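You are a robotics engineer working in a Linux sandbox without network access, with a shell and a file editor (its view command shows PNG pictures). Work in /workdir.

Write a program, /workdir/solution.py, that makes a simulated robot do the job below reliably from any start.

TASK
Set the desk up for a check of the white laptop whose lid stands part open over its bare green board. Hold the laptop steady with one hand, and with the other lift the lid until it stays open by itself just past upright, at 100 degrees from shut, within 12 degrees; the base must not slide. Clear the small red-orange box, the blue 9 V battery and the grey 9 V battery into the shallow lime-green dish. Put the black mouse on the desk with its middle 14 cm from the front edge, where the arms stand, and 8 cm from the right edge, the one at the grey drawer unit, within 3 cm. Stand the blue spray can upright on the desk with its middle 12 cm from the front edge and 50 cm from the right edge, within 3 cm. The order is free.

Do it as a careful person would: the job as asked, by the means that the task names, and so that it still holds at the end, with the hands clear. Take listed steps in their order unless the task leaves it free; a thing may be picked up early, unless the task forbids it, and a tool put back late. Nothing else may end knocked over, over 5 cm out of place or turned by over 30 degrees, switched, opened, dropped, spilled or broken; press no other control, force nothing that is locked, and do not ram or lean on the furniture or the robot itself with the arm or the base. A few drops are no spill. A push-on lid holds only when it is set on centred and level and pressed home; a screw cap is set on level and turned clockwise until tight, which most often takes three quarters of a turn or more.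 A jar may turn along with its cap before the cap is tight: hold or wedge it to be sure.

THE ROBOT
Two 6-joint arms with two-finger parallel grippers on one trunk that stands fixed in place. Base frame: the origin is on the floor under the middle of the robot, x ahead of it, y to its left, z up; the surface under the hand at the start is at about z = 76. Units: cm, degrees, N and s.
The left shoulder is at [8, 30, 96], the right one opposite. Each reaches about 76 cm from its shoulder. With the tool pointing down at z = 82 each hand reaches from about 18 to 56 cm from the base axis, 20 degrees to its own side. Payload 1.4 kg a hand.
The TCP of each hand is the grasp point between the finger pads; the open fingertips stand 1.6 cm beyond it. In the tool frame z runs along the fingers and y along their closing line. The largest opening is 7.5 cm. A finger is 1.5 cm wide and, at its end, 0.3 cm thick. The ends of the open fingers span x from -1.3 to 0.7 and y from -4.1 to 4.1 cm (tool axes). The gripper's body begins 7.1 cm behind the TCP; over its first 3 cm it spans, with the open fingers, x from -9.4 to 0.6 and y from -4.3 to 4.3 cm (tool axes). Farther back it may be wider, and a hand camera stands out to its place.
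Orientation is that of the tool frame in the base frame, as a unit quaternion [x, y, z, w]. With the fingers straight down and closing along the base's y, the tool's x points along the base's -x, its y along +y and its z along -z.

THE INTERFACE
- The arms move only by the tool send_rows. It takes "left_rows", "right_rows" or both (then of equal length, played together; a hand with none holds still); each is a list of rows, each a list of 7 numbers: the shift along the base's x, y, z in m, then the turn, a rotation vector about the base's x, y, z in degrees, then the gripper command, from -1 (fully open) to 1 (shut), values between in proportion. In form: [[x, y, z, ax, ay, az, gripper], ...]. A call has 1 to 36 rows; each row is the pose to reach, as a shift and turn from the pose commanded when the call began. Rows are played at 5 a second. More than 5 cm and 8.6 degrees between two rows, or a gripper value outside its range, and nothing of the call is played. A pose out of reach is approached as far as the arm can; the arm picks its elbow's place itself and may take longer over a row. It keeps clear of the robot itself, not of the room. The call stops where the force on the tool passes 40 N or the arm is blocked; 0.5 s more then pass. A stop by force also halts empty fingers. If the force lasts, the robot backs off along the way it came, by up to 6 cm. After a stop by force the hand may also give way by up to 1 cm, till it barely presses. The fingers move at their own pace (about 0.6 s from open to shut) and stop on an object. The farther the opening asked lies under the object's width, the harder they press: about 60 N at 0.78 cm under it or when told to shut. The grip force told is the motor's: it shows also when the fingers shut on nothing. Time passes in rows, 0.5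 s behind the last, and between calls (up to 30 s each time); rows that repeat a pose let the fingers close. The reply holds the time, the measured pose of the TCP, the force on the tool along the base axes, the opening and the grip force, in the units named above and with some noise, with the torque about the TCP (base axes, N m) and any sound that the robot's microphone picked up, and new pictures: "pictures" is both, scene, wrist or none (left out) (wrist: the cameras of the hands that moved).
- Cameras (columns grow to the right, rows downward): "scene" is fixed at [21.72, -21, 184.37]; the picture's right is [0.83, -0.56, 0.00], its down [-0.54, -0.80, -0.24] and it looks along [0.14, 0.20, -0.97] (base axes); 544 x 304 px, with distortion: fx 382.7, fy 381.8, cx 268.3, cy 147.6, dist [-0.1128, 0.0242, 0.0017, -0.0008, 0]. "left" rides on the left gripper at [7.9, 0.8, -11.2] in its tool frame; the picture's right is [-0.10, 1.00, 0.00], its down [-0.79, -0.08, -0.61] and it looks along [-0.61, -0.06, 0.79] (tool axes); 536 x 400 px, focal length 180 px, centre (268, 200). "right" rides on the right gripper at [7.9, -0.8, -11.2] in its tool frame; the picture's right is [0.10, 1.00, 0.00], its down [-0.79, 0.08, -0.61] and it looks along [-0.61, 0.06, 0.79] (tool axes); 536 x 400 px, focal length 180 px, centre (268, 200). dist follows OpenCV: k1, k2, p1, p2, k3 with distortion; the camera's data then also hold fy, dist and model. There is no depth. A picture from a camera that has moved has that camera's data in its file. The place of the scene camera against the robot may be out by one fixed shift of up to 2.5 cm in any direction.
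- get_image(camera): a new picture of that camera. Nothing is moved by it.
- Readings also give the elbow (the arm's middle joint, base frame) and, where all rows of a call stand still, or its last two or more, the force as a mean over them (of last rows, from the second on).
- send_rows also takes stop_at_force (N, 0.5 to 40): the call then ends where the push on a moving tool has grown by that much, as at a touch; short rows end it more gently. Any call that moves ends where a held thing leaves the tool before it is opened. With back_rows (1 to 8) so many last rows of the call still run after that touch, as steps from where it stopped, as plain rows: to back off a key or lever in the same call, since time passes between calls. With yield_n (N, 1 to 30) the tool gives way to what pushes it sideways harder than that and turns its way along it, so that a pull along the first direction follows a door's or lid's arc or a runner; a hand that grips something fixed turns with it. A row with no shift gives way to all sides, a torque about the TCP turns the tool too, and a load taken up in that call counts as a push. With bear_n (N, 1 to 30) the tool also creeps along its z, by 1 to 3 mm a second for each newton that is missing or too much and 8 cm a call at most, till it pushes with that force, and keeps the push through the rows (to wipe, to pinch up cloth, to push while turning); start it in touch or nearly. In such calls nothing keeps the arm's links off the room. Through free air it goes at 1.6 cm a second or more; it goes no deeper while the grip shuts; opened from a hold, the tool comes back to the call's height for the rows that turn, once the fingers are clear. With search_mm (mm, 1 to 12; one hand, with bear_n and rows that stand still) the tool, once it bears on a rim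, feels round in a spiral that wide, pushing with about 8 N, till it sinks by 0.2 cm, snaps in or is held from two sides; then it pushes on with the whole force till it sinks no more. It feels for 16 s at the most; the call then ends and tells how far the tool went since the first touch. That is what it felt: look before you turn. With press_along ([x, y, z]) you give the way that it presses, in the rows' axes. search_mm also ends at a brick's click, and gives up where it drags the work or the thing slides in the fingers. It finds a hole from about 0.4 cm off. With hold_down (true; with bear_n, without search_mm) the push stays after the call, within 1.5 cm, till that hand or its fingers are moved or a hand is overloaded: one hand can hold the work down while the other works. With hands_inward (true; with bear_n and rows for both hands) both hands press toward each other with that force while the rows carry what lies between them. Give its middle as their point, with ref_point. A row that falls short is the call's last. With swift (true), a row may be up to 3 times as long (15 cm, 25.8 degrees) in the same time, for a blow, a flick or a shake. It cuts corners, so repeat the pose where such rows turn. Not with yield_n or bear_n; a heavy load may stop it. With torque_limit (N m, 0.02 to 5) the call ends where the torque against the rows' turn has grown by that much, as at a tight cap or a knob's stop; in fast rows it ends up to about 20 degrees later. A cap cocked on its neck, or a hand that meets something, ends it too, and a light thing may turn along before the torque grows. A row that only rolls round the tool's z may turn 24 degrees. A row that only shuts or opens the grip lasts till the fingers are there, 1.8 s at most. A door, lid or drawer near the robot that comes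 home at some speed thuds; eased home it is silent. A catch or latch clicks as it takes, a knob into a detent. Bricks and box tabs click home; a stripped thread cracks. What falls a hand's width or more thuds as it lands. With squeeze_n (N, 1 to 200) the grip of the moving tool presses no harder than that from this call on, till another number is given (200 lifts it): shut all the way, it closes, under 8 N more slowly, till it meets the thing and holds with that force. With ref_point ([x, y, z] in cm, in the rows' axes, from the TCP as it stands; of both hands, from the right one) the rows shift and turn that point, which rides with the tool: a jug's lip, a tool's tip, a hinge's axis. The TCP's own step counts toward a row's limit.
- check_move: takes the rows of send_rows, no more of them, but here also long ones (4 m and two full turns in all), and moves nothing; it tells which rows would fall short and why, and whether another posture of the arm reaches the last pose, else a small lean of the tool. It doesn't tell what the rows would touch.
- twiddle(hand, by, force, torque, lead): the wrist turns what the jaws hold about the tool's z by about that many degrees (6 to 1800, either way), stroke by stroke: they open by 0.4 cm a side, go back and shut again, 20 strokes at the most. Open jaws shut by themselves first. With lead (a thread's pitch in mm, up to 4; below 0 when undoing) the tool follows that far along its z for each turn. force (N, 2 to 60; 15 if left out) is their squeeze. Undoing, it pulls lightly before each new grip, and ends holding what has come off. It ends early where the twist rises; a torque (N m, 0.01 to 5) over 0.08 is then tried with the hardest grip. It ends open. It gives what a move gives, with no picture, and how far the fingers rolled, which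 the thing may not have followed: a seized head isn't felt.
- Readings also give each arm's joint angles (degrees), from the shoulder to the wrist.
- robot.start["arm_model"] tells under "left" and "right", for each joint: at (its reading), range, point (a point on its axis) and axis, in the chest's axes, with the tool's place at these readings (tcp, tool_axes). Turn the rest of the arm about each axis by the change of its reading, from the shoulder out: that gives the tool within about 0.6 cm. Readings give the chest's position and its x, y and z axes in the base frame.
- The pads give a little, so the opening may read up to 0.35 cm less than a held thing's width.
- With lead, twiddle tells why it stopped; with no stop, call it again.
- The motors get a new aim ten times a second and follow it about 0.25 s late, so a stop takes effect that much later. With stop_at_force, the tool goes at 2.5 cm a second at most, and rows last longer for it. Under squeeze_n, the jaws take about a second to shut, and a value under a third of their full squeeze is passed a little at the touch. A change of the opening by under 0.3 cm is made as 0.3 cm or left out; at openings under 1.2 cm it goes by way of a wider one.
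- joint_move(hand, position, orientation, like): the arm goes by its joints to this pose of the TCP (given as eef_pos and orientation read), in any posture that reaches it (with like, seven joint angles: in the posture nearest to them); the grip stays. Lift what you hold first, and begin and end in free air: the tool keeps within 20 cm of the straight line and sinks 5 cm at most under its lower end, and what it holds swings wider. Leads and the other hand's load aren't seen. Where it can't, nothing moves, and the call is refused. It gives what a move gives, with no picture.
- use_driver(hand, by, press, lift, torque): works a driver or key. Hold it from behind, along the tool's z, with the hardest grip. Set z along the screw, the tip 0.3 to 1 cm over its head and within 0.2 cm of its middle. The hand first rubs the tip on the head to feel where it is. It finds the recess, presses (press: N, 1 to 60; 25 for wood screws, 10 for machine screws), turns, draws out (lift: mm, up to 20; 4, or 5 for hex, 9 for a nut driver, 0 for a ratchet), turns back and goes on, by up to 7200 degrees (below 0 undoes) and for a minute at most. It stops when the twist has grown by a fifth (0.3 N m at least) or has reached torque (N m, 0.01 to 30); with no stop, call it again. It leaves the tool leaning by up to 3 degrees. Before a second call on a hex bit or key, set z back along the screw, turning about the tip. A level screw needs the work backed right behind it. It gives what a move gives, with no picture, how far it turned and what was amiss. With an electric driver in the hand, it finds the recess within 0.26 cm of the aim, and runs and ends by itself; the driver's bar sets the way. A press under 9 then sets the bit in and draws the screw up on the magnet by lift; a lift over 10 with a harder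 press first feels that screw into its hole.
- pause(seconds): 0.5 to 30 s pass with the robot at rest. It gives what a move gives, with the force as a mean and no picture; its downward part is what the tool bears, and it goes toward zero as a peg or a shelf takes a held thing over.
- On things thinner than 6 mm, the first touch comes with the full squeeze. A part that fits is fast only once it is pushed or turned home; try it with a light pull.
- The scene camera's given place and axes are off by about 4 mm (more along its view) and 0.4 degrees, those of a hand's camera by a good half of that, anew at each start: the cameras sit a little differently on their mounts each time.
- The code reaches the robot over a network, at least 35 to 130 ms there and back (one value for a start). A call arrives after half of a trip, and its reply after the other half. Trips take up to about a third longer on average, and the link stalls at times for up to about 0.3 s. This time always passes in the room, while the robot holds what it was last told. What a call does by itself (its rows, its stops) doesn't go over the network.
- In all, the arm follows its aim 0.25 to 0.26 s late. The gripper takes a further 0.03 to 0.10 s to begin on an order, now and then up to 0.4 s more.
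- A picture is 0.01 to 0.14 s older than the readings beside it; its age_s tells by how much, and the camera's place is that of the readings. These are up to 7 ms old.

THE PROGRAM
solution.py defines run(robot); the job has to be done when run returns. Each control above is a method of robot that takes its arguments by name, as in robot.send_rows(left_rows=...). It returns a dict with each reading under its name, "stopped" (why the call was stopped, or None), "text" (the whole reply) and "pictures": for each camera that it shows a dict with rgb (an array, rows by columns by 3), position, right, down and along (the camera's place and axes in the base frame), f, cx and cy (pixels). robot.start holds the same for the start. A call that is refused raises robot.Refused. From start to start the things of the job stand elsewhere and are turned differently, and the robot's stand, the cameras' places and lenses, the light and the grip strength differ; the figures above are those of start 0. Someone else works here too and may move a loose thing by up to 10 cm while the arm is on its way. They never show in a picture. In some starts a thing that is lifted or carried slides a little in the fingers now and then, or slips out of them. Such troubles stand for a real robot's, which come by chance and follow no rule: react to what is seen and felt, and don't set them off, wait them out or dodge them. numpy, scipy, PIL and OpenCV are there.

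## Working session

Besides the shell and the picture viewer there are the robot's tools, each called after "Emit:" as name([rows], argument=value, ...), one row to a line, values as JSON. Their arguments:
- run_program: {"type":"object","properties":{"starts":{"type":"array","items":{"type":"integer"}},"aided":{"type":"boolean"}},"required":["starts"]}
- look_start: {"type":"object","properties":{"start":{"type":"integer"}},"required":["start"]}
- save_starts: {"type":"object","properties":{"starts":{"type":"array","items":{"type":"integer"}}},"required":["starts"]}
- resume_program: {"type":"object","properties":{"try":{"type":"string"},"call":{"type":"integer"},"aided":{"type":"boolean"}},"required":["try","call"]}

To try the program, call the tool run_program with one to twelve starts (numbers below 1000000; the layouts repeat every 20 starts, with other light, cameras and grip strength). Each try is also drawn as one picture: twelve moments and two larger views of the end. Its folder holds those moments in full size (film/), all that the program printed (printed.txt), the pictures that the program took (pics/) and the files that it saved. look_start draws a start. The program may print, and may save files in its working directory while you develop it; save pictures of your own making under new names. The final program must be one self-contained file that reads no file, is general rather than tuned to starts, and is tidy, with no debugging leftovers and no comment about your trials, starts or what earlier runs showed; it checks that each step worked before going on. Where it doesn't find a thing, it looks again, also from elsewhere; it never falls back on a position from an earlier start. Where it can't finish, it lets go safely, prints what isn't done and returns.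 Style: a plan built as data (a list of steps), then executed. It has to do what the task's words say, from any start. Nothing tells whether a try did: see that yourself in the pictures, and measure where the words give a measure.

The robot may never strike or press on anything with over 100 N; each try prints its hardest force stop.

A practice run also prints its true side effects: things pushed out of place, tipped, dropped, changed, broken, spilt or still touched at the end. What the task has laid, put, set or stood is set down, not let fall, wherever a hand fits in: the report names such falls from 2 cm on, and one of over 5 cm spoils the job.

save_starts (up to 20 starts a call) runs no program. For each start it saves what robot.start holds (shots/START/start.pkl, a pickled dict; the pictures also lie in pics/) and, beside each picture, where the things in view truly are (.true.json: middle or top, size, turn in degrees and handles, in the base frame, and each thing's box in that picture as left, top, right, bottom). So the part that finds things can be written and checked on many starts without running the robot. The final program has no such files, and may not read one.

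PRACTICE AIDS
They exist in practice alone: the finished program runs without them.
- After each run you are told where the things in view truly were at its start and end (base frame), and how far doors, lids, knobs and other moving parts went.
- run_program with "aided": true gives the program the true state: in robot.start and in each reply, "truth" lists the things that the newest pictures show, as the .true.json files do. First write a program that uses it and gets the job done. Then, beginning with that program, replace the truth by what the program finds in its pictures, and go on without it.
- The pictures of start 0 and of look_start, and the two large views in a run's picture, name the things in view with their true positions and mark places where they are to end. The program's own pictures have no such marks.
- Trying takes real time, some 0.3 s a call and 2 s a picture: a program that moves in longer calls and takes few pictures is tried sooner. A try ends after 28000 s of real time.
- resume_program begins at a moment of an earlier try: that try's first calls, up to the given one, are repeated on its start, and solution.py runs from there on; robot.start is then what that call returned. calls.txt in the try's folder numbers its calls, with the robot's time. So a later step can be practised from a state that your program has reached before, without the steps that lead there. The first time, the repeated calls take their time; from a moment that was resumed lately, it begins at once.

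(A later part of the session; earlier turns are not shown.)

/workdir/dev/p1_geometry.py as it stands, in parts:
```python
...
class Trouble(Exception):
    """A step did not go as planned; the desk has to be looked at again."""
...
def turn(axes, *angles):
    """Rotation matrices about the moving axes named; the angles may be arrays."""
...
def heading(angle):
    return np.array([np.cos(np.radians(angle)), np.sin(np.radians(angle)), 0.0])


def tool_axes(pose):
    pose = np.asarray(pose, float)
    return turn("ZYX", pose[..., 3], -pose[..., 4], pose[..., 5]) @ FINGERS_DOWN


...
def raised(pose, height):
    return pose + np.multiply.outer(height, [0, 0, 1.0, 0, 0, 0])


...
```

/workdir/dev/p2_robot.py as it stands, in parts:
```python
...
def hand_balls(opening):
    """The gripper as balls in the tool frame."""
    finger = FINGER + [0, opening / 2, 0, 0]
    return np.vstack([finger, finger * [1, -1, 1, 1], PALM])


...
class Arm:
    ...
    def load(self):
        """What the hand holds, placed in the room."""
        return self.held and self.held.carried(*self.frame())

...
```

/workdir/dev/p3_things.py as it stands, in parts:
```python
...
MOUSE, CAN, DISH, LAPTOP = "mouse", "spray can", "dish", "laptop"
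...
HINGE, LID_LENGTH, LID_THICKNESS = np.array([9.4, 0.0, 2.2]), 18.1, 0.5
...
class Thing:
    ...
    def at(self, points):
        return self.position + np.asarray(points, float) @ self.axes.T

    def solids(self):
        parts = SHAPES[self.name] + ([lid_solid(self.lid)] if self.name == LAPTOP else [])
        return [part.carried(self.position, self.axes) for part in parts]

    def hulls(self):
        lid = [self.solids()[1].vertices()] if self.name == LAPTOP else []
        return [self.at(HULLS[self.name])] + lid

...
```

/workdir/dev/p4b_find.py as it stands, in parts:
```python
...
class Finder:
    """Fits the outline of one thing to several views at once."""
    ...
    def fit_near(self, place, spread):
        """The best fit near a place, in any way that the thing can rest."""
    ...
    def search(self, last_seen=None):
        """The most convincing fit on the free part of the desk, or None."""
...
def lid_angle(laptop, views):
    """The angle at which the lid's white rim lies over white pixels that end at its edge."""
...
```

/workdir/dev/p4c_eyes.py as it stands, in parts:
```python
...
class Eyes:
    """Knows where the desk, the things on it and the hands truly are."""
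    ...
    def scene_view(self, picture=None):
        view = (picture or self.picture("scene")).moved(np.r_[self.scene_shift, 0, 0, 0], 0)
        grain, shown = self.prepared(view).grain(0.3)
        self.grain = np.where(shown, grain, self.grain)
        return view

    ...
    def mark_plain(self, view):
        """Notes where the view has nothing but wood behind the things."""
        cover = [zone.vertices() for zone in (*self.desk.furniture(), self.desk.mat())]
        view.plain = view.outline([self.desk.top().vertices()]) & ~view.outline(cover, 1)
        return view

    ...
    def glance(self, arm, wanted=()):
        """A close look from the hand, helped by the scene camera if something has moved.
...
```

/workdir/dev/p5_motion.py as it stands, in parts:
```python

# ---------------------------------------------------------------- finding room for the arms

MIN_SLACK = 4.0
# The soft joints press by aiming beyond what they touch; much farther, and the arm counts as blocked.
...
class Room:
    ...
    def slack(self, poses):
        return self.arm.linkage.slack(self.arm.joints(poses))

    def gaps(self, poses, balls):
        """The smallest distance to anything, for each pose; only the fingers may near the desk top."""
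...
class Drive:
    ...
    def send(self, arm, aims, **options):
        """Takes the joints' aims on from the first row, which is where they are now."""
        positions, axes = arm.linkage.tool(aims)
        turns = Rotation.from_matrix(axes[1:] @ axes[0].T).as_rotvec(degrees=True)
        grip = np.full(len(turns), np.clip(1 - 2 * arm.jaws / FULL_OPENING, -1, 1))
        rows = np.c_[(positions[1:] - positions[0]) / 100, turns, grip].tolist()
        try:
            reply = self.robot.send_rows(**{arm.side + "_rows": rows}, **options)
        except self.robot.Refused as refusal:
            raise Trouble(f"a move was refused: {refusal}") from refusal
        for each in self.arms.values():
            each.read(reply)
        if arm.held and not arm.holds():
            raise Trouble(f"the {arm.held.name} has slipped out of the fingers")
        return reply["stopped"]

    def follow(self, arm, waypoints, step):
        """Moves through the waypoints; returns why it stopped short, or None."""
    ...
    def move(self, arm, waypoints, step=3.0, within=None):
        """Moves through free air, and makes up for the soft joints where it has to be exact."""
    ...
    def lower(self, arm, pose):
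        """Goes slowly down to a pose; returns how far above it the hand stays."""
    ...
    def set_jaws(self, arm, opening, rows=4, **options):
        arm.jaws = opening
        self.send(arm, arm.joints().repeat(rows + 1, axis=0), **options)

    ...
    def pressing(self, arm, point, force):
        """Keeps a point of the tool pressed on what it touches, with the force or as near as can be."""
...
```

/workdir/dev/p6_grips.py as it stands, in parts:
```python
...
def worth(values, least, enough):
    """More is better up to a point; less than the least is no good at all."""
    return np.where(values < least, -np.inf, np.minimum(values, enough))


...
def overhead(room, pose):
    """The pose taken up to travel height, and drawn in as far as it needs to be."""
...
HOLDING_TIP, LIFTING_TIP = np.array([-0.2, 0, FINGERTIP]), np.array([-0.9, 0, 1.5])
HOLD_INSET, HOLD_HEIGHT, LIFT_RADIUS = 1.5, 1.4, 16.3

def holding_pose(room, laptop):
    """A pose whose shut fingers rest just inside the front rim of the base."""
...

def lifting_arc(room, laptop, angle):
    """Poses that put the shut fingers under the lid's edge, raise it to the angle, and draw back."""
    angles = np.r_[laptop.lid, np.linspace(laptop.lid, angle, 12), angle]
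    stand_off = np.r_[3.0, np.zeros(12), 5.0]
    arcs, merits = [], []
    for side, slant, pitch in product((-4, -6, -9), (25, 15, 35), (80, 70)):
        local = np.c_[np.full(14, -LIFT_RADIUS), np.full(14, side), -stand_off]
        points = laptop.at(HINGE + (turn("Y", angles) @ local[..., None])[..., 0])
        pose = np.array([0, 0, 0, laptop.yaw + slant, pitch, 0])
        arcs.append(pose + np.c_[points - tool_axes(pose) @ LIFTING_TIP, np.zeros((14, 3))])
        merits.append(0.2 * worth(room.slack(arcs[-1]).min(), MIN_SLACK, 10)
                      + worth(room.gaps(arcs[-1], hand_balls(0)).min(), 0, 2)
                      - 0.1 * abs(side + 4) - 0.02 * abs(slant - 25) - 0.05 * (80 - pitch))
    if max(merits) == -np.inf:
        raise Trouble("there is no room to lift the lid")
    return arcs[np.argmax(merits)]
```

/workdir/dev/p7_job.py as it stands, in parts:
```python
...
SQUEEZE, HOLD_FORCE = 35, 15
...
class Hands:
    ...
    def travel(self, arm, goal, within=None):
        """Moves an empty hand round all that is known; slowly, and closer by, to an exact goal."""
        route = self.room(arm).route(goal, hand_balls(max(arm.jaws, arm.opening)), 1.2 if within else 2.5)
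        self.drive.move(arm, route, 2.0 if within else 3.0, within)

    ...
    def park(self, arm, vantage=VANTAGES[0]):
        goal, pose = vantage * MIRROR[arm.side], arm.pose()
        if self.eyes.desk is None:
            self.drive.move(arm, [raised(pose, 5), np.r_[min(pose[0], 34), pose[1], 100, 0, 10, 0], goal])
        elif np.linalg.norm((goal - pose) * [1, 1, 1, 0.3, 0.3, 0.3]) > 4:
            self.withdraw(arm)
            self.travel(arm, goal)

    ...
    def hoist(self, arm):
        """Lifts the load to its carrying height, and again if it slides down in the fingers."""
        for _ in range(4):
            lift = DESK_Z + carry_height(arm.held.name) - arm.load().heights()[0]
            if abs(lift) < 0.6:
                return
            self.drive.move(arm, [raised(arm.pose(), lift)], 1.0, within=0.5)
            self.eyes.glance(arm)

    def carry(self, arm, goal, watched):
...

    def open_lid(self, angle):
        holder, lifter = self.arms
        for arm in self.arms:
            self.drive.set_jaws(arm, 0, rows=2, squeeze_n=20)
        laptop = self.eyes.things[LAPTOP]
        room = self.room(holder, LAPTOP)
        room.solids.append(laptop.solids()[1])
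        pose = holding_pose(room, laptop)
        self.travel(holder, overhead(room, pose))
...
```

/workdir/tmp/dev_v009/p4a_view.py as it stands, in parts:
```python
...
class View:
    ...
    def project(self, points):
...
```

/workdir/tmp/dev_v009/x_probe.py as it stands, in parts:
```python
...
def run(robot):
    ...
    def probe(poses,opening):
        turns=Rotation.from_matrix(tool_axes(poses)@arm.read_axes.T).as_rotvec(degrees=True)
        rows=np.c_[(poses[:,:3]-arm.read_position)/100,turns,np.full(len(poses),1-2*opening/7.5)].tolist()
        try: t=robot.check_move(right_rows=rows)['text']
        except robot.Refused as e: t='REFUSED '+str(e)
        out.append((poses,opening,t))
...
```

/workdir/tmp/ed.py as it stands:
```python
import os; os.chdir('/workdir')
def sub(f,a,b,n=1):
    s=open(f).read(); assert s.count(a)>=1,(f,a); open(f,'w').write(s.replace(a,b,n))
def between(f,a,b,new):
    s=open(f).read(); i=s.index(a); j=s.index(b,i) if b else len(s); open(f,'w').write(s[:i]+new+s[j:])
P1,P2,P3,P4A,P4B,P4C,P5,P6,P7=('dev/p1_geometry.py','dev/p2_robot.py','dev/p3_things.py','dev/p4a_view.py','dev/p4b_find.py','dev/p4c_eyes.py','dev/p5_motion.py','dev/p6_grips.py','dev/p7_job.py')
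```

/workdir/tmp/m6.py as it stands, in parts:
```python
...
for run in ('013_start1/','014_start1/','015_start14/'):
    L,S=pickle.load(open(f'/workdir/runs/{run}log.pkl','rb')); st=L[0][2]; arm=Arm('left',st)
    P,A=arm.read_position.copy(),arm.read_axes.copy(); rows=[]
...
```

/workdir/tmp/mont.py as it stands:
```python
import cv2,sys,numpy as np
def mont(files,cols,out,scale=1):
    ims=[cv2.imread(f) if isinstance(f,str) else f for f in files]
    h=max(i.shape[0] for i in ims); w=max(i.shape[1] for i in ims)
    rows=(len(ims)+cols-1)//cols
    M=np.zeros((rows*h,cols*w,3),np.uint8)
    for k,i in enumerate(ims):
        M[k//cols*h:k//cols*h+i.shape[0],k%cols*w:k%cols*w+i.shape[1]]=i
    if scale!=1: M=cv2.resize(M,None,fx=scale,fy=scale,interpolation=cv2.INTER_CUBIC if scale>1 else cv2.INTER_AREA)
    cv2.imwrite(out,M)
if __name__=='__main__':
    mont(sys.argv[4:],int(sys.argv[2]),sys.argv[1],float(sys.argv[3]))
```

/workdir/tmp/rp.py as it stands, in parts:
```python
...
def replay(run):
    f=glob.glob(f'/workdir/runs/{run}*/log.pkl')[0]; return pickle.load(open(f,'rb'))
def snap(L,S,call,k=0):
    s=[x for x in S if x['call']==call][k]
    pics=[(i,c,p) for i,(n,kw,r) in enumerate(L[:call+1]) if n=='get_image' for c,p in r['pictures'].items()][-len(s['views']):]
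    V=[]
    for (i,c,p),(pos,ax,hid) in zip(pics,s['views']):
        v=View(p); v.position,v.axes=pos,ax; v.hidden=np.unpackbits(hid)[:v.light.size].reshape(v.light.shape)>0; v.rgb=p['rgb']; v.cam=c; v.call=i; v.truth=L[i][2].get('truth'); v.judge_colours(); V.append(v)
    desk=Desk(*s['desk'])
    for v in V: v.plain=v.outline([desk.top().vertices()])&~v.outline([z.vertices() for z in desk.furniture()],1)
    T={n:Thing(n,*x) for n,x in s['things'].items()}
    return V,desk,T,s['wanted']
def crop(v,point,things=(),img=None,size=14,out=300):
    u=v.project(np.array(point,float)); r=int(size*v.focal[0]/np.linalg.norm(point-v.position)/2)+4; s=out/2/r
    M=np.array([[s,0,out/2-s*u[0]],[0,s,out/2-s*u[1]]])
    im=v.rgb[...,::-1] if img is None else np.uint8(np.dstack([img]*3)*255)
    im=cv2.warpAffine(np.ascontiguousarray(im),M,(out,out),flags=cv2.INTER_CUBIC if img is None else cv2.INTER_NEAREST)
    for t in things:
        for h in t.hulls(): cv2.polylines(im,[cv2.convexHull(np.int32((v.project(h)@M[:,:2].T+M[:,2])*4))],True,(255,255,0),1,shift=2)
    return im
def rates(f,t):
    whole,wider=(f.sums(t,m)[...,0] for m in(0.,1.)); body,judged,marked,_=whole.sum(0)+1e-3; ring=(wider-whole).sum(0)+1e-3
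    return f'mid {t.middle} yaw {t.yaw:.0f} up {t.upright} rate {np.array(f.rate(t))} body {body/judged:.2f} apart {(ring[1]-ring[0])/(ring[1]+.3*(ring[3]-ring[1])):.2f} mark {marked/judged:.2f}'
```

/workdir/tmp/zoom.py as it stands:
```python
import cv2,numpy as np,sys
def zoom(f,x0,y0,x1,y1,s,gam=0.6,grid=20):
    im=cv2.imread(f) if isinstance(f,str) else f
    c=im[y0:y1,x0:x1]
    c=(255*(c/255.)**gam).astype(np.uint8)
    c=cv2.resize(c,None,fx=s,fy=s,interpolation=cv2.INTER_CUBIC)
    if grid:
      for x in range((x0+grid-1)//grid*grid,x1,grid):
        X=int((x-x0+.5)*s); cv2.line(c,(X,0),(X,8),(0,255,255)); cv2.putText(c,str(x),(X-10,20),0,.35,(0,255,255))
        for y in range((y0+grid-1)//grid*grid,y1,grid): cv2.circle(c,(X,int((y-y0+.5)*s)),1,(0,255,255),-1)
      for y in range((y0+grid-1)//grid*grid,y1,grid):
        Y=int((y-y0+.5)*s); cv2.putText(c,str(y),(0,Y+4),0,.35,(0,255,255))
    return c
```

Emit:
run_program(starts=[1,0,3], aided=true)

```text
start 1: the program ran to its end; ended at 86 s after 48 calls; force stops 0; side effects: none; picture: runs/016_start1/film.png
truly, at the start (base frame, cm): opened laptop middle [61.7, -9.3, 76.9], turned -100.0 degrees; laptop lid middle [66.1, -10.1, 85.7], turned to 55.0 degrees (shut 0.0, open 130.0); wireless mouse middle [29.7, -18.9, 77.5], turned -171.0 degrees; bare desk edge top [37.5, 41.0, 76.0], turned -90.0 degrees; small orange box middle [36.6, 13.8, 77.2], turned -135.0 degrees; green parts dish middle [34.8, 0.8, 76.9], turned -104.0 degrees; 9 V battery middle [59.3, 17.0, 78.4], turned 99.0 degrees; 9 V battery middle [47.0, -4.3, 78.4], turned -114.0 degrees; contact cleaner can middle [52.8, 27.8, 81.3], turned -30.0 degrees; spray button middle [51.6, 28.0, 87.7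], slid to -0.0 (shut 0.0, open 0.2); old toothbrush middle [66.0, 25.7, 77.3], turned 37.0 degrees; touchpad bracket middle [64.8, 45.2, 76.2], turned -94.0 degrees; keyboard ribbon middle [71.8, 31.5, 77.2], its own corners [[66.8, 32.8, 76.5], [66.8, 30.4, 76.9], [76.8, 30.1, 77.0], [77.0, 32.5, 77.0]], 100% lying open; laptop fan middle [59.9, 0.2, 77.2], turned to 0.0 degrees (shut 0.0, open 360.0); woven work mat middle [77.3, 30.0, 76.1], turned -92.0 degrees; laptop top case middle [78.3, 32.9, 76.8], turned -93.0 degrees
truly, at the end (base frame, cm): opened laptop middle [61.6, -9.2, 76.9], turned -100.0 degrees; laptop lid middle [73.7, -11.5, 86.7], turned to 107.2 degrees (shut 0.0, open 130.0); wireless mouse middle [29.7, -18.9, 77.5], turned -171.0 degrees; bare desk edge top [37.5, 41.0, 76.0], turned -90.0 degrees; small orange box middle [36.6, 13.8, 77.2], turned -135.0 degrees; green parts dish middle [34.8, 0.8, 76.9], turned -104.0 degrees; 9 V battery middle [59.3, 17.0, 78.4], turned 99.0 degrees; 9 V battery middle [47.0, -4.3, 78.4], turned -114.0 degrees; contact cleaner can middle [52.8, 27.8, 81.3], turned -30.0 degrees; spray button middle [51.6, 28.0, 87.7], slid to -0.0 (shut 0.0, open 0.2); touchpad bracket middle [64.8, 45.2, 76.2], turned -94.0 degrees; old toothbrush middle [66.0, 25.7, 77.3], turned 37.0 degrees
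truly, parts that move: laptop lid turns from 0 (shut) to 130 (open) degrees: 55 at the start, 54.8 to 107.2 on the way, 107.2 at the end; spray button slides from 0 (shut) to 2 (open) mm: -0 at the start, -0 to -0 on the way, -0 at the end; laptop fan turns from 0 (shut) to 360 (open) degrees: 0 at the start, 0 to 0 on the way, -0 at the end; tape roll turns from 0 (shut) to 360 (open) degrees: -0 at the start, -0 to -0 on the way, -0 at the end
END arc 1 [-0.2  0.1 -0.4 -0.6] [-5.2 -0.1 -1.4] H [53.8 -5.4 78. ] [ 1.9 -0.1 11.7] ([61.7, -9.3], -100.0)
END arc 2 [-0.4  0.2 -0.6 -1.3] [-6.7 -0.7  0.3] H [53.8 -5.4 78. ] [ 1.5  0.5 10.7] ([61.7, -9.3], -100.0)
END arc 3 [-0.5  0.2 -1.3 -2.4] [-6.8 -1.   0.4] H [53.8 -5.4 78. ] [ 1.3  0.6 10.7] ([61.7, -9.3], -100.0)
END arc 4 [-0.6  0.1 -2.1 -3.9] [-7.3 -0.4  0.5] H [53.8 -5.4 78. ] [ 1.8 -0.1 10.1] ([61.7, -9.3], -100.0)
END arc 5 [-0.1  0.2 -1.5 -2.1] [-7.9 -0.5 -0.1] H [53.8 -5.4 78. ] [ 1.6  0.1 11.4] ([61.7, -9.3], -100.0)
END arc 6 [ 0.7 -0.5  1.   1.5] [-7.2 -0.7 -0.2] H [53.8 -5.4 78. ] [ 0.7 -0.2 11.5] ([61.7, -9.3], -100.0)
END arc 7 [ 0.5 -0.4  0.9  2. ] [-7.2 -1.   0.4] H [53.8 -5.4 78. ] [ 0.9  0.8 11. ] ([61.7, -9.3], -100.0)
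END arc 8 [ 0.5 -0.3  0.8  1.4] [-8.6 -1.8 -0.4] H [53.8 -5.4 78. ] [ 1.7  0.6 11.5] ([61.7, -9.3], -100.0)
END arc 9 [ 0.4 -0.3  0.6  1.3] [-10.6  -2.    0.9] H [53.8 -5.4 78. ] [ 0.   0.  11.9] ([61.7, -9.3], -100.0)
END arc 10 [ 0.3 -0.3  0.5  0.4] [-5.2  0.3  1.1] H [53.8 -5.4 78. ] [ 2.4 -1.3 11.2] ([61.7, -9.3], -100.0)
END arc 11 [ 0.4 -0.3  0.5  0.4] [-9.2 -0.7  0.6] H [53.8 -5.4 78. ] [ 2.3 -0.7 10.1] ([61.7, -9.3], -100.0)
END [ 48 t= 85.6] real 94s

start 0: the program ran to its end; ended at 84 s after 45 calls; force stops 0; side effects: none; picture: runs/016_start0/film.png
truly, at the start (base frame, cm): opened laptop middle [56.7, -14.3, 76.9], turned -100.0 degrees; laptop lid middle [61.1, -15.1, 85.7], turned to 55.0 degrees (shut 0.0, open 130.0); wireless mouse middle [23.6, -21.0, 77.5], turned -104.0 degrees; bare desk edge top [32.5, 36.0, 76.0], turned -90.0 degrees; small orange box middle [37.7, 11.1, 77.2], turned 172.0 degrees; green parts dish middle [27.3, -4.0, 76.9], turned 72.0 degrees; 9 V battery middle [46.3, 8.8, 78.4], turned -92.0 degrees; 9 V battery middle [42.0, -15.9, 78.4], turned -77.0 degrees; contact cleaner can middle [47.5, 21.3, 81.3], turned 63.0 degrees; spray button middle [47.4, 20.1, 87.7], slid to -0.0 (shut 0.0, open 0.2); touchpad bracket middle [59.8, 40.2, 76.2], turned -94.0 degrees; old toothbrush middle [61.0, 20.7, 77.3], turned 37.0 degrees; keyboard ribbon middle [66.8, 26.5, 77.2], its own corners [[61.8, 27.8, 76.5], [61.8, 25.4, 76.9], [71.8, 25.1, 77.0], [72.0, 27.5, 77.0]], 100% lying open; laptop fan middle [54.9, -4.8, 77.2], turned to 0.0 degrees (shut 0.0, open 360.0); woven work mat middle [72.3, 25.0, 76.1], turned -92.0 degrees; laptop top case middle [73.3, 27.9, 76.8], turned -93.0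 degrees
truly, at the end (base frame, cm): opened laptop middle [56.7, -14.3, 76.9], turned -100.0 degrees; laptop lid middle [67.7, -16.3, 87.0], turned to 100.2 degrees (shut 0.0, open 130.0); wireless mouse middle [23.6, -21.0, 77.5], turned -104.0 degrees; bare desk edge top [32.5, 36.0, 76.0], turned -90.0 degrees; small orange box middle [37.7, 11.1, 77.2], turned 172.0 degrees; green parts dish middle [27.3, -4.0, 76.9], turned 72.0 degrees; 9 V battery middle [46.3, 8.8, 78.4], turned -92.0 degrees; 9 V battery middle [42.0, -15.9, 78.4], turned -77.0 degrees; contact cleaner can middle [47.5, 21.3, 81.3], turned 63.0 degrees; spray button middle [47.4, 20.1, 87.7], slid to -0.0 (shut 0.0, open 0.2); touchpad bracket middle [59.8, 40.2, 76.2], turned -94.0 degrees; old toothbrush middle [61.0, 20.7, 77.3], turned 37.0 degrees; keyboard ribbon middle [66.8, 26.5, 77.2], its own corners [[61.8, 27.8, 76.5], [61.8, 25.4, 76.9], [71.8, 25.1, 77.0], [72.0, 27.5, 77.0]], 100% lying open
truly, parts that move: laptop lid turns from 0 (shut) to 130 (open) degrees: 55 at the start, 54.8 to 100.2 on the way, 100.2 at the end; spray button slides from 0 (shut) to 2 (open) mm: -0 at the start, -0 to -0 on the way, -0 at the end; laptop fan turns from 0 (shut) to 360 (open) degrees: 0 at the start, 0 to 0 on the way, -0 at the end; tape roll turns from 0 (shut) to 360 (open) degrees: -0 at the start, -0 to -0 on the way, -0 at the end
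END arc 1 [-0.4  0.  -0.9 -1.9] [-2.2  1.5 -2.8] H [48.9 -9.7 78.4] [ 2.3 -0.2 13.3] ([56.7, -14.3], -100.0)
END arc 2 [-0.7  0.2 -1.2 -2.8] [-6.9 -0.4 -0.7] H [48.9 -9.7 78.4] [ 2.1 -0.4 14.3] ([56.7, -14.3], -100.0)
END arc 3 [-0.4  0.3 -1.2 -2.2] [-8.  -0.3 -2.1] H [48.9 -9.7 78.4] [ 1.8 -0.1 14.4] ([56.7, -14.3], -100.0)
END arc 4 [-0.2  0.2 -0.8 -1.2] [-6.4 -0.3 -0.8] H [48.9 -9.7 78.4] [ 2.2 -0.8 14.3] ([56.7, -14.3], -100.0)
END arc 5 [-0.1  0.2 -0.7 -1.1] [-4.8  0.  -0.9] H [48.9 -9.7 78.4] [ 2.7 -0.8 14.5] ([56.7, -14.3], -100.0)
END arc 6 [-0.   0.1 -0.7 -0.9] [-7.   1.1  0.3] H [48.9 -9.7 78.4] [ 1.9  0.3 15. ] ([56.7, -14.3], -100.0)
END arc 7 [ 0.2  0.1 -0.6 -0.5] [-6.2  0.  -0.2] H [48.9 -9.7 78.4] [ 2.   0.  13.2] ([56.7, -14.3], -100.0)
END arc 8 [ 0.5 -0.2  0.2  0.7] [-4.   0.3 -0.7] H [48.9 -9.7 78.4] [ 0.9  0.6 13.9] ([56.7, -14.3], -100.0)
END arc 9 [ 0.4 -0.2  0.2  0.7] [-6.1  0.4 -0.4] H [48.9 -9.7 78.4] [ 2.4  0.9 13.3] ([56.7, -14.3], -100.0)
END arc 10 [ 0.2 -0.1  0.2  0.5] [-7.4  0.3  0.8] H [48.9 -9.7 78.4] [ 2.1 -0.1 14.4] ([56.7, -14.3], -100.0)
END arc 11 [ 0.3 -0.2  0.2  0.4] [-5.9 -0.9 -0.7] H [48.9 -9.7 78.4] [ 2.  -0.1 15. ] ([56.7, -14.3], -100.0)
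END [ 45 t= 83.7] real 88s

start 3: the program ran to its end; ended at 81 s after 45 calls; force stops 0; side effects: none; picture: runs/016_start3/film.png
truly, at the start (base frame, cm): opened laptop middle [51.7, -14.3, 76.9], turned -100.0 degrees; laptop lid middle [56.1, -15.1, 85.7], turned to 55.0 degrees (shut 0.0, open 130.0); wireless mouse middle [19.0, -11.7, 77.5], turned -73.0 degrees; bare desk edge top [27.5, 36.0, 76.0], turned -90.0 degrees; small orange box middle [35.2, 14.2, 77.2], turned -50.0 degrees; green parts dish middle [22.5, 3.3, 76.9], turned -168.0 degrees; 9 V battery middle [33.8, 4.5, 78.4], turned 165.0 degrees; 9 V battery middle [29.6, -6.6, 78.4], turned 13.0 degrees; contact cleaner can middle [41.9, 22.0, 81.3], turned 122.0 degrees; spray button middle [42.9, 21.2, 87.7], slid to -0.0 (shut 0.0, open 0.2); old toothbrush middle [56.0, 20.7, 77.3], turned 37.0 degrees; touchpad bracket middle [54.8, 40.2, 76.2], turned -94.0 degrees; keyboard ribbon middle [61.8, 26.5, 77.2], its own corners [[56.8, 27.8, 76.5], [56.8, 25.4, 76.9], [66.8, 25.1, 77.0], [67.0, 27.5, 77.0]], 100% lying open; woven work mat middle [67.3, 25.0, 76.1], turned -92.0 degrees; laptop top case middle [68.3, 27.9, 76.8], turned -93.0 degrees; laptop fan middle [49.9, -4.8, 77.2], turned to 0.0 degrees (shut 0.0, open 360.0)
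truly, at the end (base frame, cm): opened laptop middle [51.7, -14.3, 76.9], turned -100.0 degrees; laptop lid middle [63.8, -16.5, 86.7], turned to 107.8 degrees (shut 0.0, open 130.0); wireless mouse middle [19.0, -11.7, 77.5], turned -73.0 degrees; bare desk edge top [27.5, 36.0, 76.0], turned -90.0 degrees; small orange box middle [35.2, 14.2, 77.2], turned -50.0 degrees; green parts dish middle [22.5, 3.3, 76.9], turned -168.0 degrees; 9 V battery middle [33.8, 4.5, 78.4], turned 165.0 degrees; 9 V battery middle [29.6, -6.6, 78.4], turned 13.0 degrees; contact cleaner can middle [41.9, 22.0, 81.3], turned 122.0 degrees; spray button middle [42.9, 21.2, 87.7], slid to -0.0 (shut 0.0, open 0.2); touchpad bracket middle [54.8, 40.2, 76.2], turned -94.0 degrees; old toothbrush middle [56.0, 20.7, 77.3], turned 37.0 degrees; keyboard ribbon middle [61.8, 26.5, 77.2], its own corners [[56.8, 27.8, 76.5], [56.8, 25.4, 76.9], [66.8, 25.1, 77.0], [67.0, 27.5, 77.0]], 100% lying open; laptop fan middle [49.9, -4.8, 77.2], turned to -0.0 degrees (shut 0.0, open 360.0); laptop top case middle [68.3, 27.9, 76.8], turned -93.0 degrees; woven work mat middle [67.3, 25.0, 76.1], turned -92.0 degrees
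truly, parts that move: laptop lid turns from 0 (shut) to 130 (open) degrees: 55 at the start, 54.8 to 107.8 on the way, 107.8 at the end; spray button slides from 0 (shut) to 2 (open) mm: -0 at the start, -0 to -0 on the way, -0 at the end; laptop fan turns from 0 (shut) to 360 (open) degrees: 0 at the start, 0 to 0 on the way, -0 at the end; tape roll turns from 0 (shut) to 360 (open) degrees: -0 at the start, -0 to -0 on the way, -0 at the end
END arc 1 [-0.7  0.  -0.7 -1.7] [-5.4 -1.2 -1.4] H [43.5 -9.9 78.3] [ 0.   0.1 13.5] ([51.7, -14.3], -100.0)
END arc 2 [-0.4 -0.  -0.7 -1.9] [-7.4 -1.   0. ] H [43.5 -9.9 78.3] [ 0.4  0.5 12.7] ([51.7, -14.3], -100.0)
END arc 3 [-0.1  0.1 -0.4 -0.7] [-5.3 -1.1  0.1] H [43.5 -9.9 78.3] [-0.4  0.3 12.9] ([51.7, -14.3], -100.0)
END arc 4 [-0.3  0.3 -0.7 -1.2] [-5.2 -0.1 -0.2] H [43.5 -9.9 78.3] [-0.2  0.1 12.2] ([51.7, -14.3], -100.0)
END arc 5 [-0.5  0.3 -1.4 -2.9] [-5.6 -0.2  0.3] H [43.5 -9.9 78.3] [ 0.6  0.9 12. ] ([51.7, -14.3], -100.0)
END arc 6 [ 0.2  0.1 -0.2  0. ] [-6.5 -0.2  1. ] H [43.5 -9.9 78.3] [ 0.   0.6 12.1] ([51.7, -14.3], -100.0)
END arc 7 [0.4 0.1 0.4 1. ] [-5.2  0.2  1.6] H [43.5 -9.9 78.3] [-1.1  0.  12.1] ([51.7, -14.3], -100.0)
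END arc 8 [ 0.4 -0.1  0.6  1.3] [-6.7  0.9  1.5] H [43.5 -9.9 78.3] [-0.4  0.3 12.4] ([51.7, -14.3], -100.0)
END arc 9 [0.2 0.  0.4 0.7] [-6.8 -0.5  0. ] H [43.5 -9.9 78.3] [ 0.1  0.  12.5] ([51.7, -14.3], -100.0)
END arc 10 [ 0.3 -0.1  0.5  0.9] [-6.1  0.8  0.5] H [43.5 -9.9 78.3] [ 0.6  0.3 12.5] ([51.7, -14.3], -100.0)
END arc 11 [ 0.4 -0.1  0.5  1.1] [-7.6  0.5  1.7] H [43.5 -9.9 78.3] [-0.9  0.  12.8] ([51.7, -14.3], -100.0)
NOT done: hold the laptop and lift its lid to 100 degrees
END [ 45 t= 81.1] real 84s
```

```bash
cd /workdir; for s in 1 0 3; do grep "look 3" runs/016_start$s/debug.txt | cut -c1-90; grep lean runs/016_start$s/debug.txt; done; cd tmp; cat > m7.py <<'E'
from rp import *
ims=[]
for run in ('016_start1/','016_start0/','016_start3/'):
    L,S=pickle.load(open(f'/workdir/runs/{run}log.pkl','rb'))
    V,desk,T,w=snap(L,S,S[-1]['call']); lap=T[LAPTOP]
    print(run,[lid_angle(lap,[v]) for v in V],lid_angle(lap,V))
    ims.append(crop(V[0],lap.middle+[5,0,5],[replace(lap,lid=lid_angle(lap,V[:1]))],size=50,out=400))
    for i,(n,kw,r) in enumerate(L):
        if n=='get_image' and 'right' in r['pictures'] and L[i-1][0]=='get_image' and L[i-2][0]=='send_rows' and 'right_rows' in L[i-2][1]: last=r['pictures']['right']['rgb'][...,::-1] if i<len(L)-5 else last
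    ims.append(last)
mont(ims,2,'a.png')
E
python3 m7.py
```

```text
[  5 t=  9.6] look 3  | lapt 61.7,-10.0 -10 lid 54 (e -0.0,-0.7 0) | dish 35.0,-0.2 76 (e 
[ 48 t= 85.6] look 3  | lapt 61.6,-10.0 -10 lid 108 (e -0.1,-0.7 0) | dish 35.0,-0.2 78 (e
[ 17 t= 39.7]   lean [ 53.8  -5.4  78.   55.8   0.6 -27.9] [ 2.3 -0.5 10.4]
[ 38 t= 66.3]   lean [ 53.9  -5.5  78.1  55.9   0.1 -28.1] [ 2.2 -1.7  8.6]
[ 39 t= 67.4]   lean [ 53.9  -5.6  78.1  56.1  -0.2 -28.4] [-2.6  1.7  5.9]
[ 40 t= 68.5]   lean [ 54.   -5.7  78.2  56.2  -0.2 -28.5] [0.4 1.3 3.2]
[ 41 t= 69.5]   lean [ 54.   -5.7  78.2  56.1  -0.4 -28.6] [-2.7  0.3  1.5]
[  5 t=  9.7] look 3  | lapt 56.9,-14.2 -10 lid 54 (e 0.2,0.1 0) | dish 27.6,-3.6 70 (e 0.
[ 45 t= 83.7] look 3  | lapt 57.0,-13.8 -10 lid 101 (e 0.3,0.5 0) | dish 27.6,-3.6 71 (e 0
[ 14 t= 38.3]   lean [ 48.9  -9.7  78.4  50.1   0.  -18.9] [ 2.2 -1.  15.1]
[ 35 t= 64.9]   lean [ 49.1  -9.7  78.5  50.1  -0.2 -19.3] [-5.   4.9 11.9]
[ 36 t= 65.9]   lean [ 49.1  -9.8  78.5  50.   -0.2 -19.4] [-2.6  3.4  9.1]
[ 37 t= 66.9]   lean [ 49.2  -9.8  78.7  50.2  -0.2 -20. ] [ 3.7 -1.7  7.4]
[ 38 t= 68.0]   lean [ 49.2  -9.8  78.7  50.1  -0.4 -20. ] [-4.3  3.8  4.7]
[  5 t=  9.6] look 3  | lapt 51.6,-14.4 -10 lid 54 (e -0.1,-0.1 0) | dish 23.1,3.4 11 (e 0
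[ 45 t= 81.1] look 3  | lapt 51.7,-14.5 -10 lid 110 (e -0.0,-0.2 0) | dish 22.9,3.4 11 (e 
[ 14 t= 37.9]   lean [ 43.5  -9.9  78.4  46.8  -0.7 -19. ] [ 2.8 -1.8 12. ]
[ 35 t= 63.1]   lean [ 43.6 -10.   78.4  46.8  -1.4 -19.4] [-2.1  2.3 10.7]
[ 36 t= 64.1]   lean [ 43.7 -10.   78.5  47.   -1.5 -19.8] [ 3.9 -2.8  6.8]
[ 37 t= 65.1]   lean [ 43.8 -10.   78.6  47.   -1.4 -19.9] [-4.1  3.4  4.9]
[ 38 t= 66.1]   lean [ 43.9 -10.1  78.7  47.1  -1.3 -20.1] [ 4.  -4.2  2.7]
016_start1/ [np.float64(108.0), np.float64(109.0), np.float64(107.0)] 108.0
016_start0/ [np.float64(101.0), np.float64(107.0), np.float64(100.0)] 101.0
016_start3/ [np.float64(110.0), np.float64(112.0), np.float64(107.0)] 110.0
```

View /workdir/tmp/a.png

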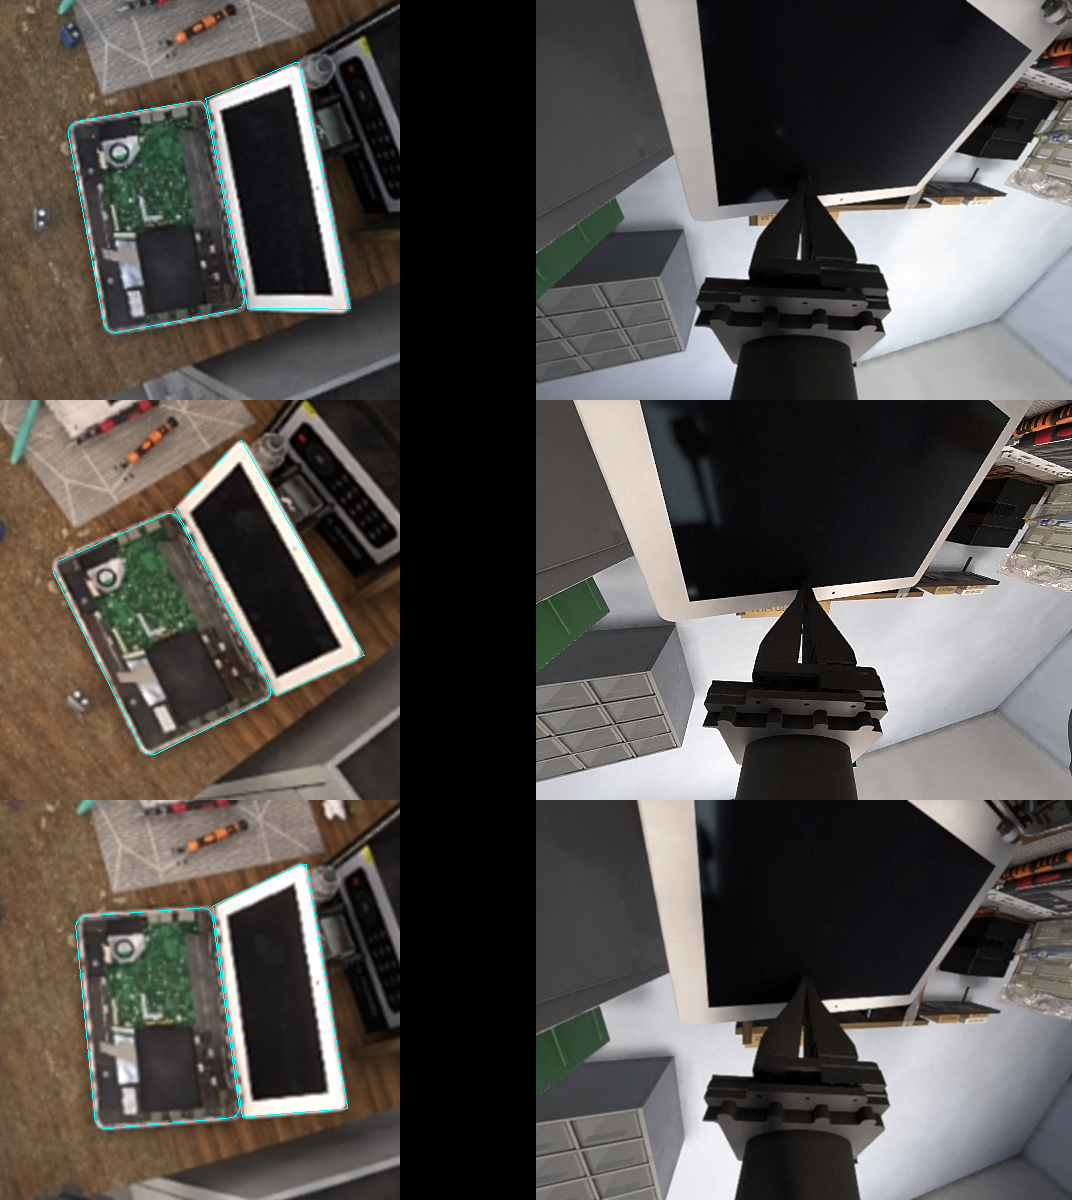

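```bash
cd /workdir/tmp; cat > e23.py <<'E'
from ed import *
between(P6,'def lifting_arc',None,'''def lifting_arc(room, laptop, angles):
    """Poses for the shut fingers: just short of the lid's edge, then under it at each of the angles."""
    angles = np.r_[angles[0], angles]
    local = np.tile([-LIFT_RADIUS, 0, 0], (len(angles), 1))
    local[0, 2] = -3
    arcs, merits = [], []
    for side, slant, pitch in product((-4, -6, -9), (25, 15, 35), (80, 70)):
        points = laptop.at(HINGE + [0, side, 0] + (turn("Y", angles) @ local[..., None])[..., 0])
        pose = np.array([0, 0, 0, laptop.yaw + slant, pitch, 0])
        arcs.append(pose + np.c_[points - tool_axes(pose) @ LIFTING_TIP, 0 * points])
        merits.append(0.2 * worth(room.slack(arcs[-1]).min(), MIN_SLACK, 10)
                      + worth(room.gaps(arcs[-1], hand_balls(0)).min(), 0, 2)
                      - 0.1 * abs(side + 4) - 0.02 * abs(slant - 25) - 0.05 * (80 - pitch))
    if max(merits) == -np.inf:
        raise Trouble("there is no room to lift the lid")
    return arcs[np.argmax(merits)]
''')
sub(P6,'HOLD_INSET, HOLD_HEIGHT, LIFT_RADIUS = 1.5, 1.4, 16.3','HOLD_INSET, HOLD_HEIGHT, LIFT_RADIUS = 1.5, 1.4, 16.0')
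between(P7,'    def open_lid','\n\n# ------','''    def rest_on_base(self, arm):
        """Sets the shut fingers down just inside the front rim of the laptop's base."""
        laptop, room = self.eyes.things[LAPTOP], self.room(arm, LAPTOP)
        room.solids.append(laptop.solids()[1])
        pose = holding_pose(room, laptop)
        self.travel(arm, overhead(room, pose))
        self.eyes.glance(arm)
        self.travel(arm, raised(pose, 3), within=0.5)
        if LAPTOP in self.eyes.glance(arm) or self.eyes.things[LAPTOP] is not laptop:
            raise Trouble("the laptop has been moved")
        self.drive.move(arm, [raised(pose, 1.5)], 0.8, within=0.3)
        if self.drive.lower(arm, raised(pose, -0.3)) > 1.5:
            raise Trouble("the hand does not get down on the laptop's base")

    def lift_lid(self, arm, angle):
        """Pushes the lid up to short of the angle, then on by as much as the scene camera asks."""
        laptop = self.eyes.things[LAPTOP]
        angles = np.arange(laptop.lid, angle + 7, 2)
        start, *arc = lifting_arc(self.room(arm, LAPTOP), laptop, angles)
        back = np.r_[-8 * heading(start[3]), 0, 0, 0]
        self.travel(arm, start + back)
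        try:
            self.drive.move(arm, [start], 1.5, within=0.4)
            reached, aim = 0, angle - 10
            while reached < len(arc):
                end = max(np.searchsorted(angles, aim), reached + 1)
                self.drive.move(arm, arc[reached:end], 0.7, within=1.0)
                short = angle - lid_angle(laptop, [self.eyes.scene_view()])
                if short < 3:
                    break
                reached, aim = end, angles[end - 1] + min(short, 10)
        finally:
            self.drive.follow(arm, [arm.pose() + back], 1.5)

    def open_lid(self, angle):
        holder, lifter = self.arms
        for arm in self.arms:
            self.drive.set_jaws(arm, 0, rows=2, squeeze_n=20)
        self.rest_on_base(holder)
        # The press leans a little toward the front, against the push on the lid.
        press = self.eyes.things[LAPTOP].axes @ [-0.12, 0, -1] * HOLD_FORCE
        with self.drive.pressing(holder, HOLDING_TIP, press):
            self.lift_lid(lifter, angle)
        self.drive.follow(holder, [raised(holder.pose(), 3)], 0.8)
        self.park(lifter)
''')
sub(P7,'if LAPTOP in self.eyes.glance(arm) or self.eyes.things[LAPTOP] is not laptop:','self.eyes.glance(arm)\n        if np.linalg.norm(self.eyes.things[LAPTOP].middle - laptop.middle) > 1:')
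E
python3 e23.py; cd /workdir; grep -n "mous" runs/012_start3/debug.txt | cut -c1-420 | sed -n 1,30p; sed -n 100,118p runs/012_start3/debug.txt | cut -c1-200
```

```text
4:[  5 t=  9.5] look 3  | lapt 51.7,-14.5 -11 lid 53 (e 0.0,-0.2 -1) | dish 23.0,3.4 11 (e 0.5,0.1 -1) | spra 42.0,21.8 -39 (e 0.1,-0.2 19) | mous 19.0,-11.7 -72 (e -0.0,0.0 1) | red- 35.5,14.1 -46 (e 0.2,-0.1 4) | blue 34.0,4.4 -31 (e 0.2,-0.1 -16) | grey 29.8,-6.6 4 (e 0.2,0.0 -9)  2.7s
33:[ 48 t= 65.4] look 3  | lapt 51.7,-14.5 -10 lid 54 (e -0.0,-0.2 0) | dish 23.7,3.8 14 (e 0.4,0.1 1) | spra 42.0,21.8 -36 (e 0.1,-0.2 22) | mous 19.0,-11.7 -70 (e -0.0,0.0 3) | blue 33.9,4.4 -38 (e 0.1,-0.1 -22) | grey 29.8,-6.6 6 (e 0.2,0.0 -7) | red- 25.9,3.0 -9 (e 0.2,0.1 -10)  0.8s
60:[ 78 t=113.8] look 3  | lapt 51.7,-14.5 -10 lid 54 (e -0.0,-0.2 0) | dish 23.7,3.9 11 (e 0.4,0.2 -2) | spra 42.0,21.9 -36 (e 0.1,-0.1 22) | mous 19.0,-11.7 -70 (e -0.0,-0.0 3) | blue 33.9,4.4 21 (e 0.1,-0.1 36) | red- 25.9,3.1 -90 (e 0.2,0.2 89) | grey 20.7,3.4 -7 (e 0.1,0.1 -16)  0.6s
81:[107 t=156.2] look 3  | lapt 51.7,-14.5 -10 lid 54 (e -0.0,-0.2 0) | dish 23.6,3.8 11 (e 0.3,0.1 -2) | spra 42.0,21.9 -36 (e 0.1,-0.1 22) | mous 19.0,-11.7 -70 (e -0.0,-0.0 3) | red- 25.9,3.1 7 (e 0.2,0.2 6) | grey 20.7,3.5 1 (e 0.1,0.2 -7) | blue 26.2,7.1 19 (e 0.1,0.0 22)  0.7s
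100:[131 t=190.2] look 3  | lapt 51.6,-14.5 -10 lid 54 (e -0.1,-0.2 0) | dish 23.5,3.8 12 (e 0.2,0.1 -0) | mous 19.0,-11.7 -71 (e 0.0,0.0 2) | red- 25.9,3.2 -89 (e 0.2,0.3 -90) | grey 20.6,3.6 -4 (e 0.0,0.3 -12) | blue 26.2,7.3 24 (e 0.1,0.2 27) | spra 27.7,15.9 -45 (e 0.2,0.2 18)  0.8s
102:Step: stand the mouse 14 cm from the front and 8 cm from the right
105:[133 t=197.6] look 1  | mous 19.2,-11.7 -70 (e 0.2,-0.0 3)  0.1s
108:[135 t=200.7] look 1  | mous 15.7,-11.6 -10 (e -7.9,7.7 59)  0.1s
109:Trouble: there is no room to take the mouse and set it down
111:[140 t=207.2] look 3  | lapt 51.7,-14.5 -10 lid 53 (e -0.0,-0.2 0) | dish 23.5,3.8 12 (e 0.2,0.1 -0) | mous 13.9,-11.8 -4 (e -9.7,7.5 65) | red- 25.8,3.1 4 (e 0.1,0.2 3) | grey 20.7,3.7 -4 (e 0.1,0.4 -12) | blue 26.2,7.2 25 (e 0.1,0.1 28) | spra 27.7,15.8 -42 (e 0.2,0.1 21)  1.0s
184:Step: stand the mouse 14 cm from the front and 8 cm from the right
185:Trouble: there is no room to take the mouse and set it down
187:Step: stand the mouse 14 cm from the front and 8 cm from the right
188:Trouble: there is no room to take the mouse and set it down
190:Step: stand the mouse 14 cm from the front and 8 cm from the right
191:Trouble: there is no room to take the mouse and set it down
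193:Step: stand the mouse 14 cm from the front and 8 cm from the right
194:Trouble: there is no room to take the mouse and set it down
196:Step: stand the mouse 14 cm from the front and 8 cm from the right
197:Trouble: there is no room to take the mouse and set it down
202:NOT done: stand the mouse 14 cm from the front and 8 cm from the right
[131 t=190.2] look 3  | lapt 51.6,-14.5 -10 lid 54 (e -0.1,-0.2 0) | dish 23.5,3.8 12 (e 0.2,0.1 -0) | mous 19.0,-11.7 -71 (e 0.0,0.0 2) | red- 25.9,3.2 -89 (e 0.2,0.3 -90) | grey 20.6,3.6 -4 (e 0.0,0
[131 t=190.2]   grip right [ 20.  -11.4  78.   18.8 -10.    0. ] open 7.5 merit 4.1 1.0s
Step: stand the mouse 14 cm from the front and 8 cm from the right
[131 t=190.2]   grip right [ 20.  -11.4  78.   18.8 -10.    0. ] open 7.5 merit 4.1 1.1s
[133 t=197.6]   align [ 0.98 -2.05  0.76 -0.48 -0.34  0.03]
[133 t=197.6] look 1  | mous 19.2,-11.7 -70 (e 0.2,-0.0 3)  0.1s
[133 t=197.6]   grip right [ 20.2 -11.4  78.   20.  -10.    0. ] open 7.5 merit 3.0 0.5s
[133 t=197.6]   route right [ 21. -13.  92.  19. -10.   0.] [ 21. -12.  86.  17. -11.   0.] [ 20. -11.  82.  20. -10.   0.] 0.1s
[135 t=200.7] look 1  | mous 15.7,-11.6 -10 (e -7.9,7.7 59)  0.1s
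Trouble: there is no room to take the mouse and set it down
[140 t=207.2]   align [ 1.48  2.08 -0.81  0.37 -0.41  0.28]
[140 t=207.2] look 3  | lapt 51.7,-14.5 -10 lid 53 (e -0.0,-0.2 0) | dish 23.5,3.8 12 (e 0.2,0.1 -0) | mous 13.9,-11.8 -4 (e -9.7,7.5 65) | red- 25.8,3.1 4 (e 0.1,0.2 3) | grey 20.7,3.7 -4 (e 0.1,0.4 
Step: hold the laptop and lift its lid to 100 degrees
[141 t=213.8]   jaws left 0 -> 0.0
[142 t=219.2]   jaws right 0 -> 0.0
[144 t=226.0]   align [ 1.11  1.06 -0.59  0.94 -0.1   0.04]
[144 t=226.0] look 1   0.1s
[146 t=228.1] look 1   0.1s
[148 t=231.3]   lower left [ 43.8  -9.8  78.5  46.9   0.  -28. ] from [-0.08 -0.15] miss [ 0.24  0.02  0.16  0.48 -0.04 -0.44] calls 1 F [ 0.2 -0.8  2.8]
```

```bash
cd /workdir/tmp; cat > m8.py <<'E'
from rp import *
L,S=replay('012_start3/'); ims=[]
for c in (133,135,140):
    V,desk,T,w=snap(L,S,c)
    for v in V:
        Eyes.mark_plain(type('E',(),{'desk':desk}),v)
    f=Finder(MOUSE,V,desk,[t for t in T.values() if t.name!=MOUSE]); k=T[MOUSE]; t=f.fit_near(k.middle,1.2)
    print(c,'known',rates(f,k)); print('   fit',rates(f,t)); s=f.search(k.middle); print('   search',s and rates(f,s))
    for v in V:
        if c<140 or v.cam!='left':
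            im=v.rgb[...,::-1].copy(); im[v.hidden]=im[v.hidden]//2+np.uint8([0,0,80])
            for th,col in ((k,(0,255,255)),(t,(255,255,0))): cv2.polylines(im,[cv2.convexHull(np.int32(v.project(th.hulls()[0])))],True,col,1)
            ims.append(im)
mont(ims,2,'a.png')
E
python3 m8.py
```

```text
Traceback (most recent call last):
  File "/workdir/tmp/m8.py", line 2, in <module>
    L,S=replay('012_start3/'); ims=[]
        ~~~~~~^^^^^^^^^^^^^^^
  File "/workdir/tmp/rp.py", line 5, in replay
    f=glob.glob(f'/workdir/runs/{run}*/log.pkl')[0]; return pickle.load(open(f,'rb'))
      ~~~~~~~~~~~~~~~~~~~~~~~~~~~~~~~~~~~~~~~~~~^^^
IndexError: list index out of range
```

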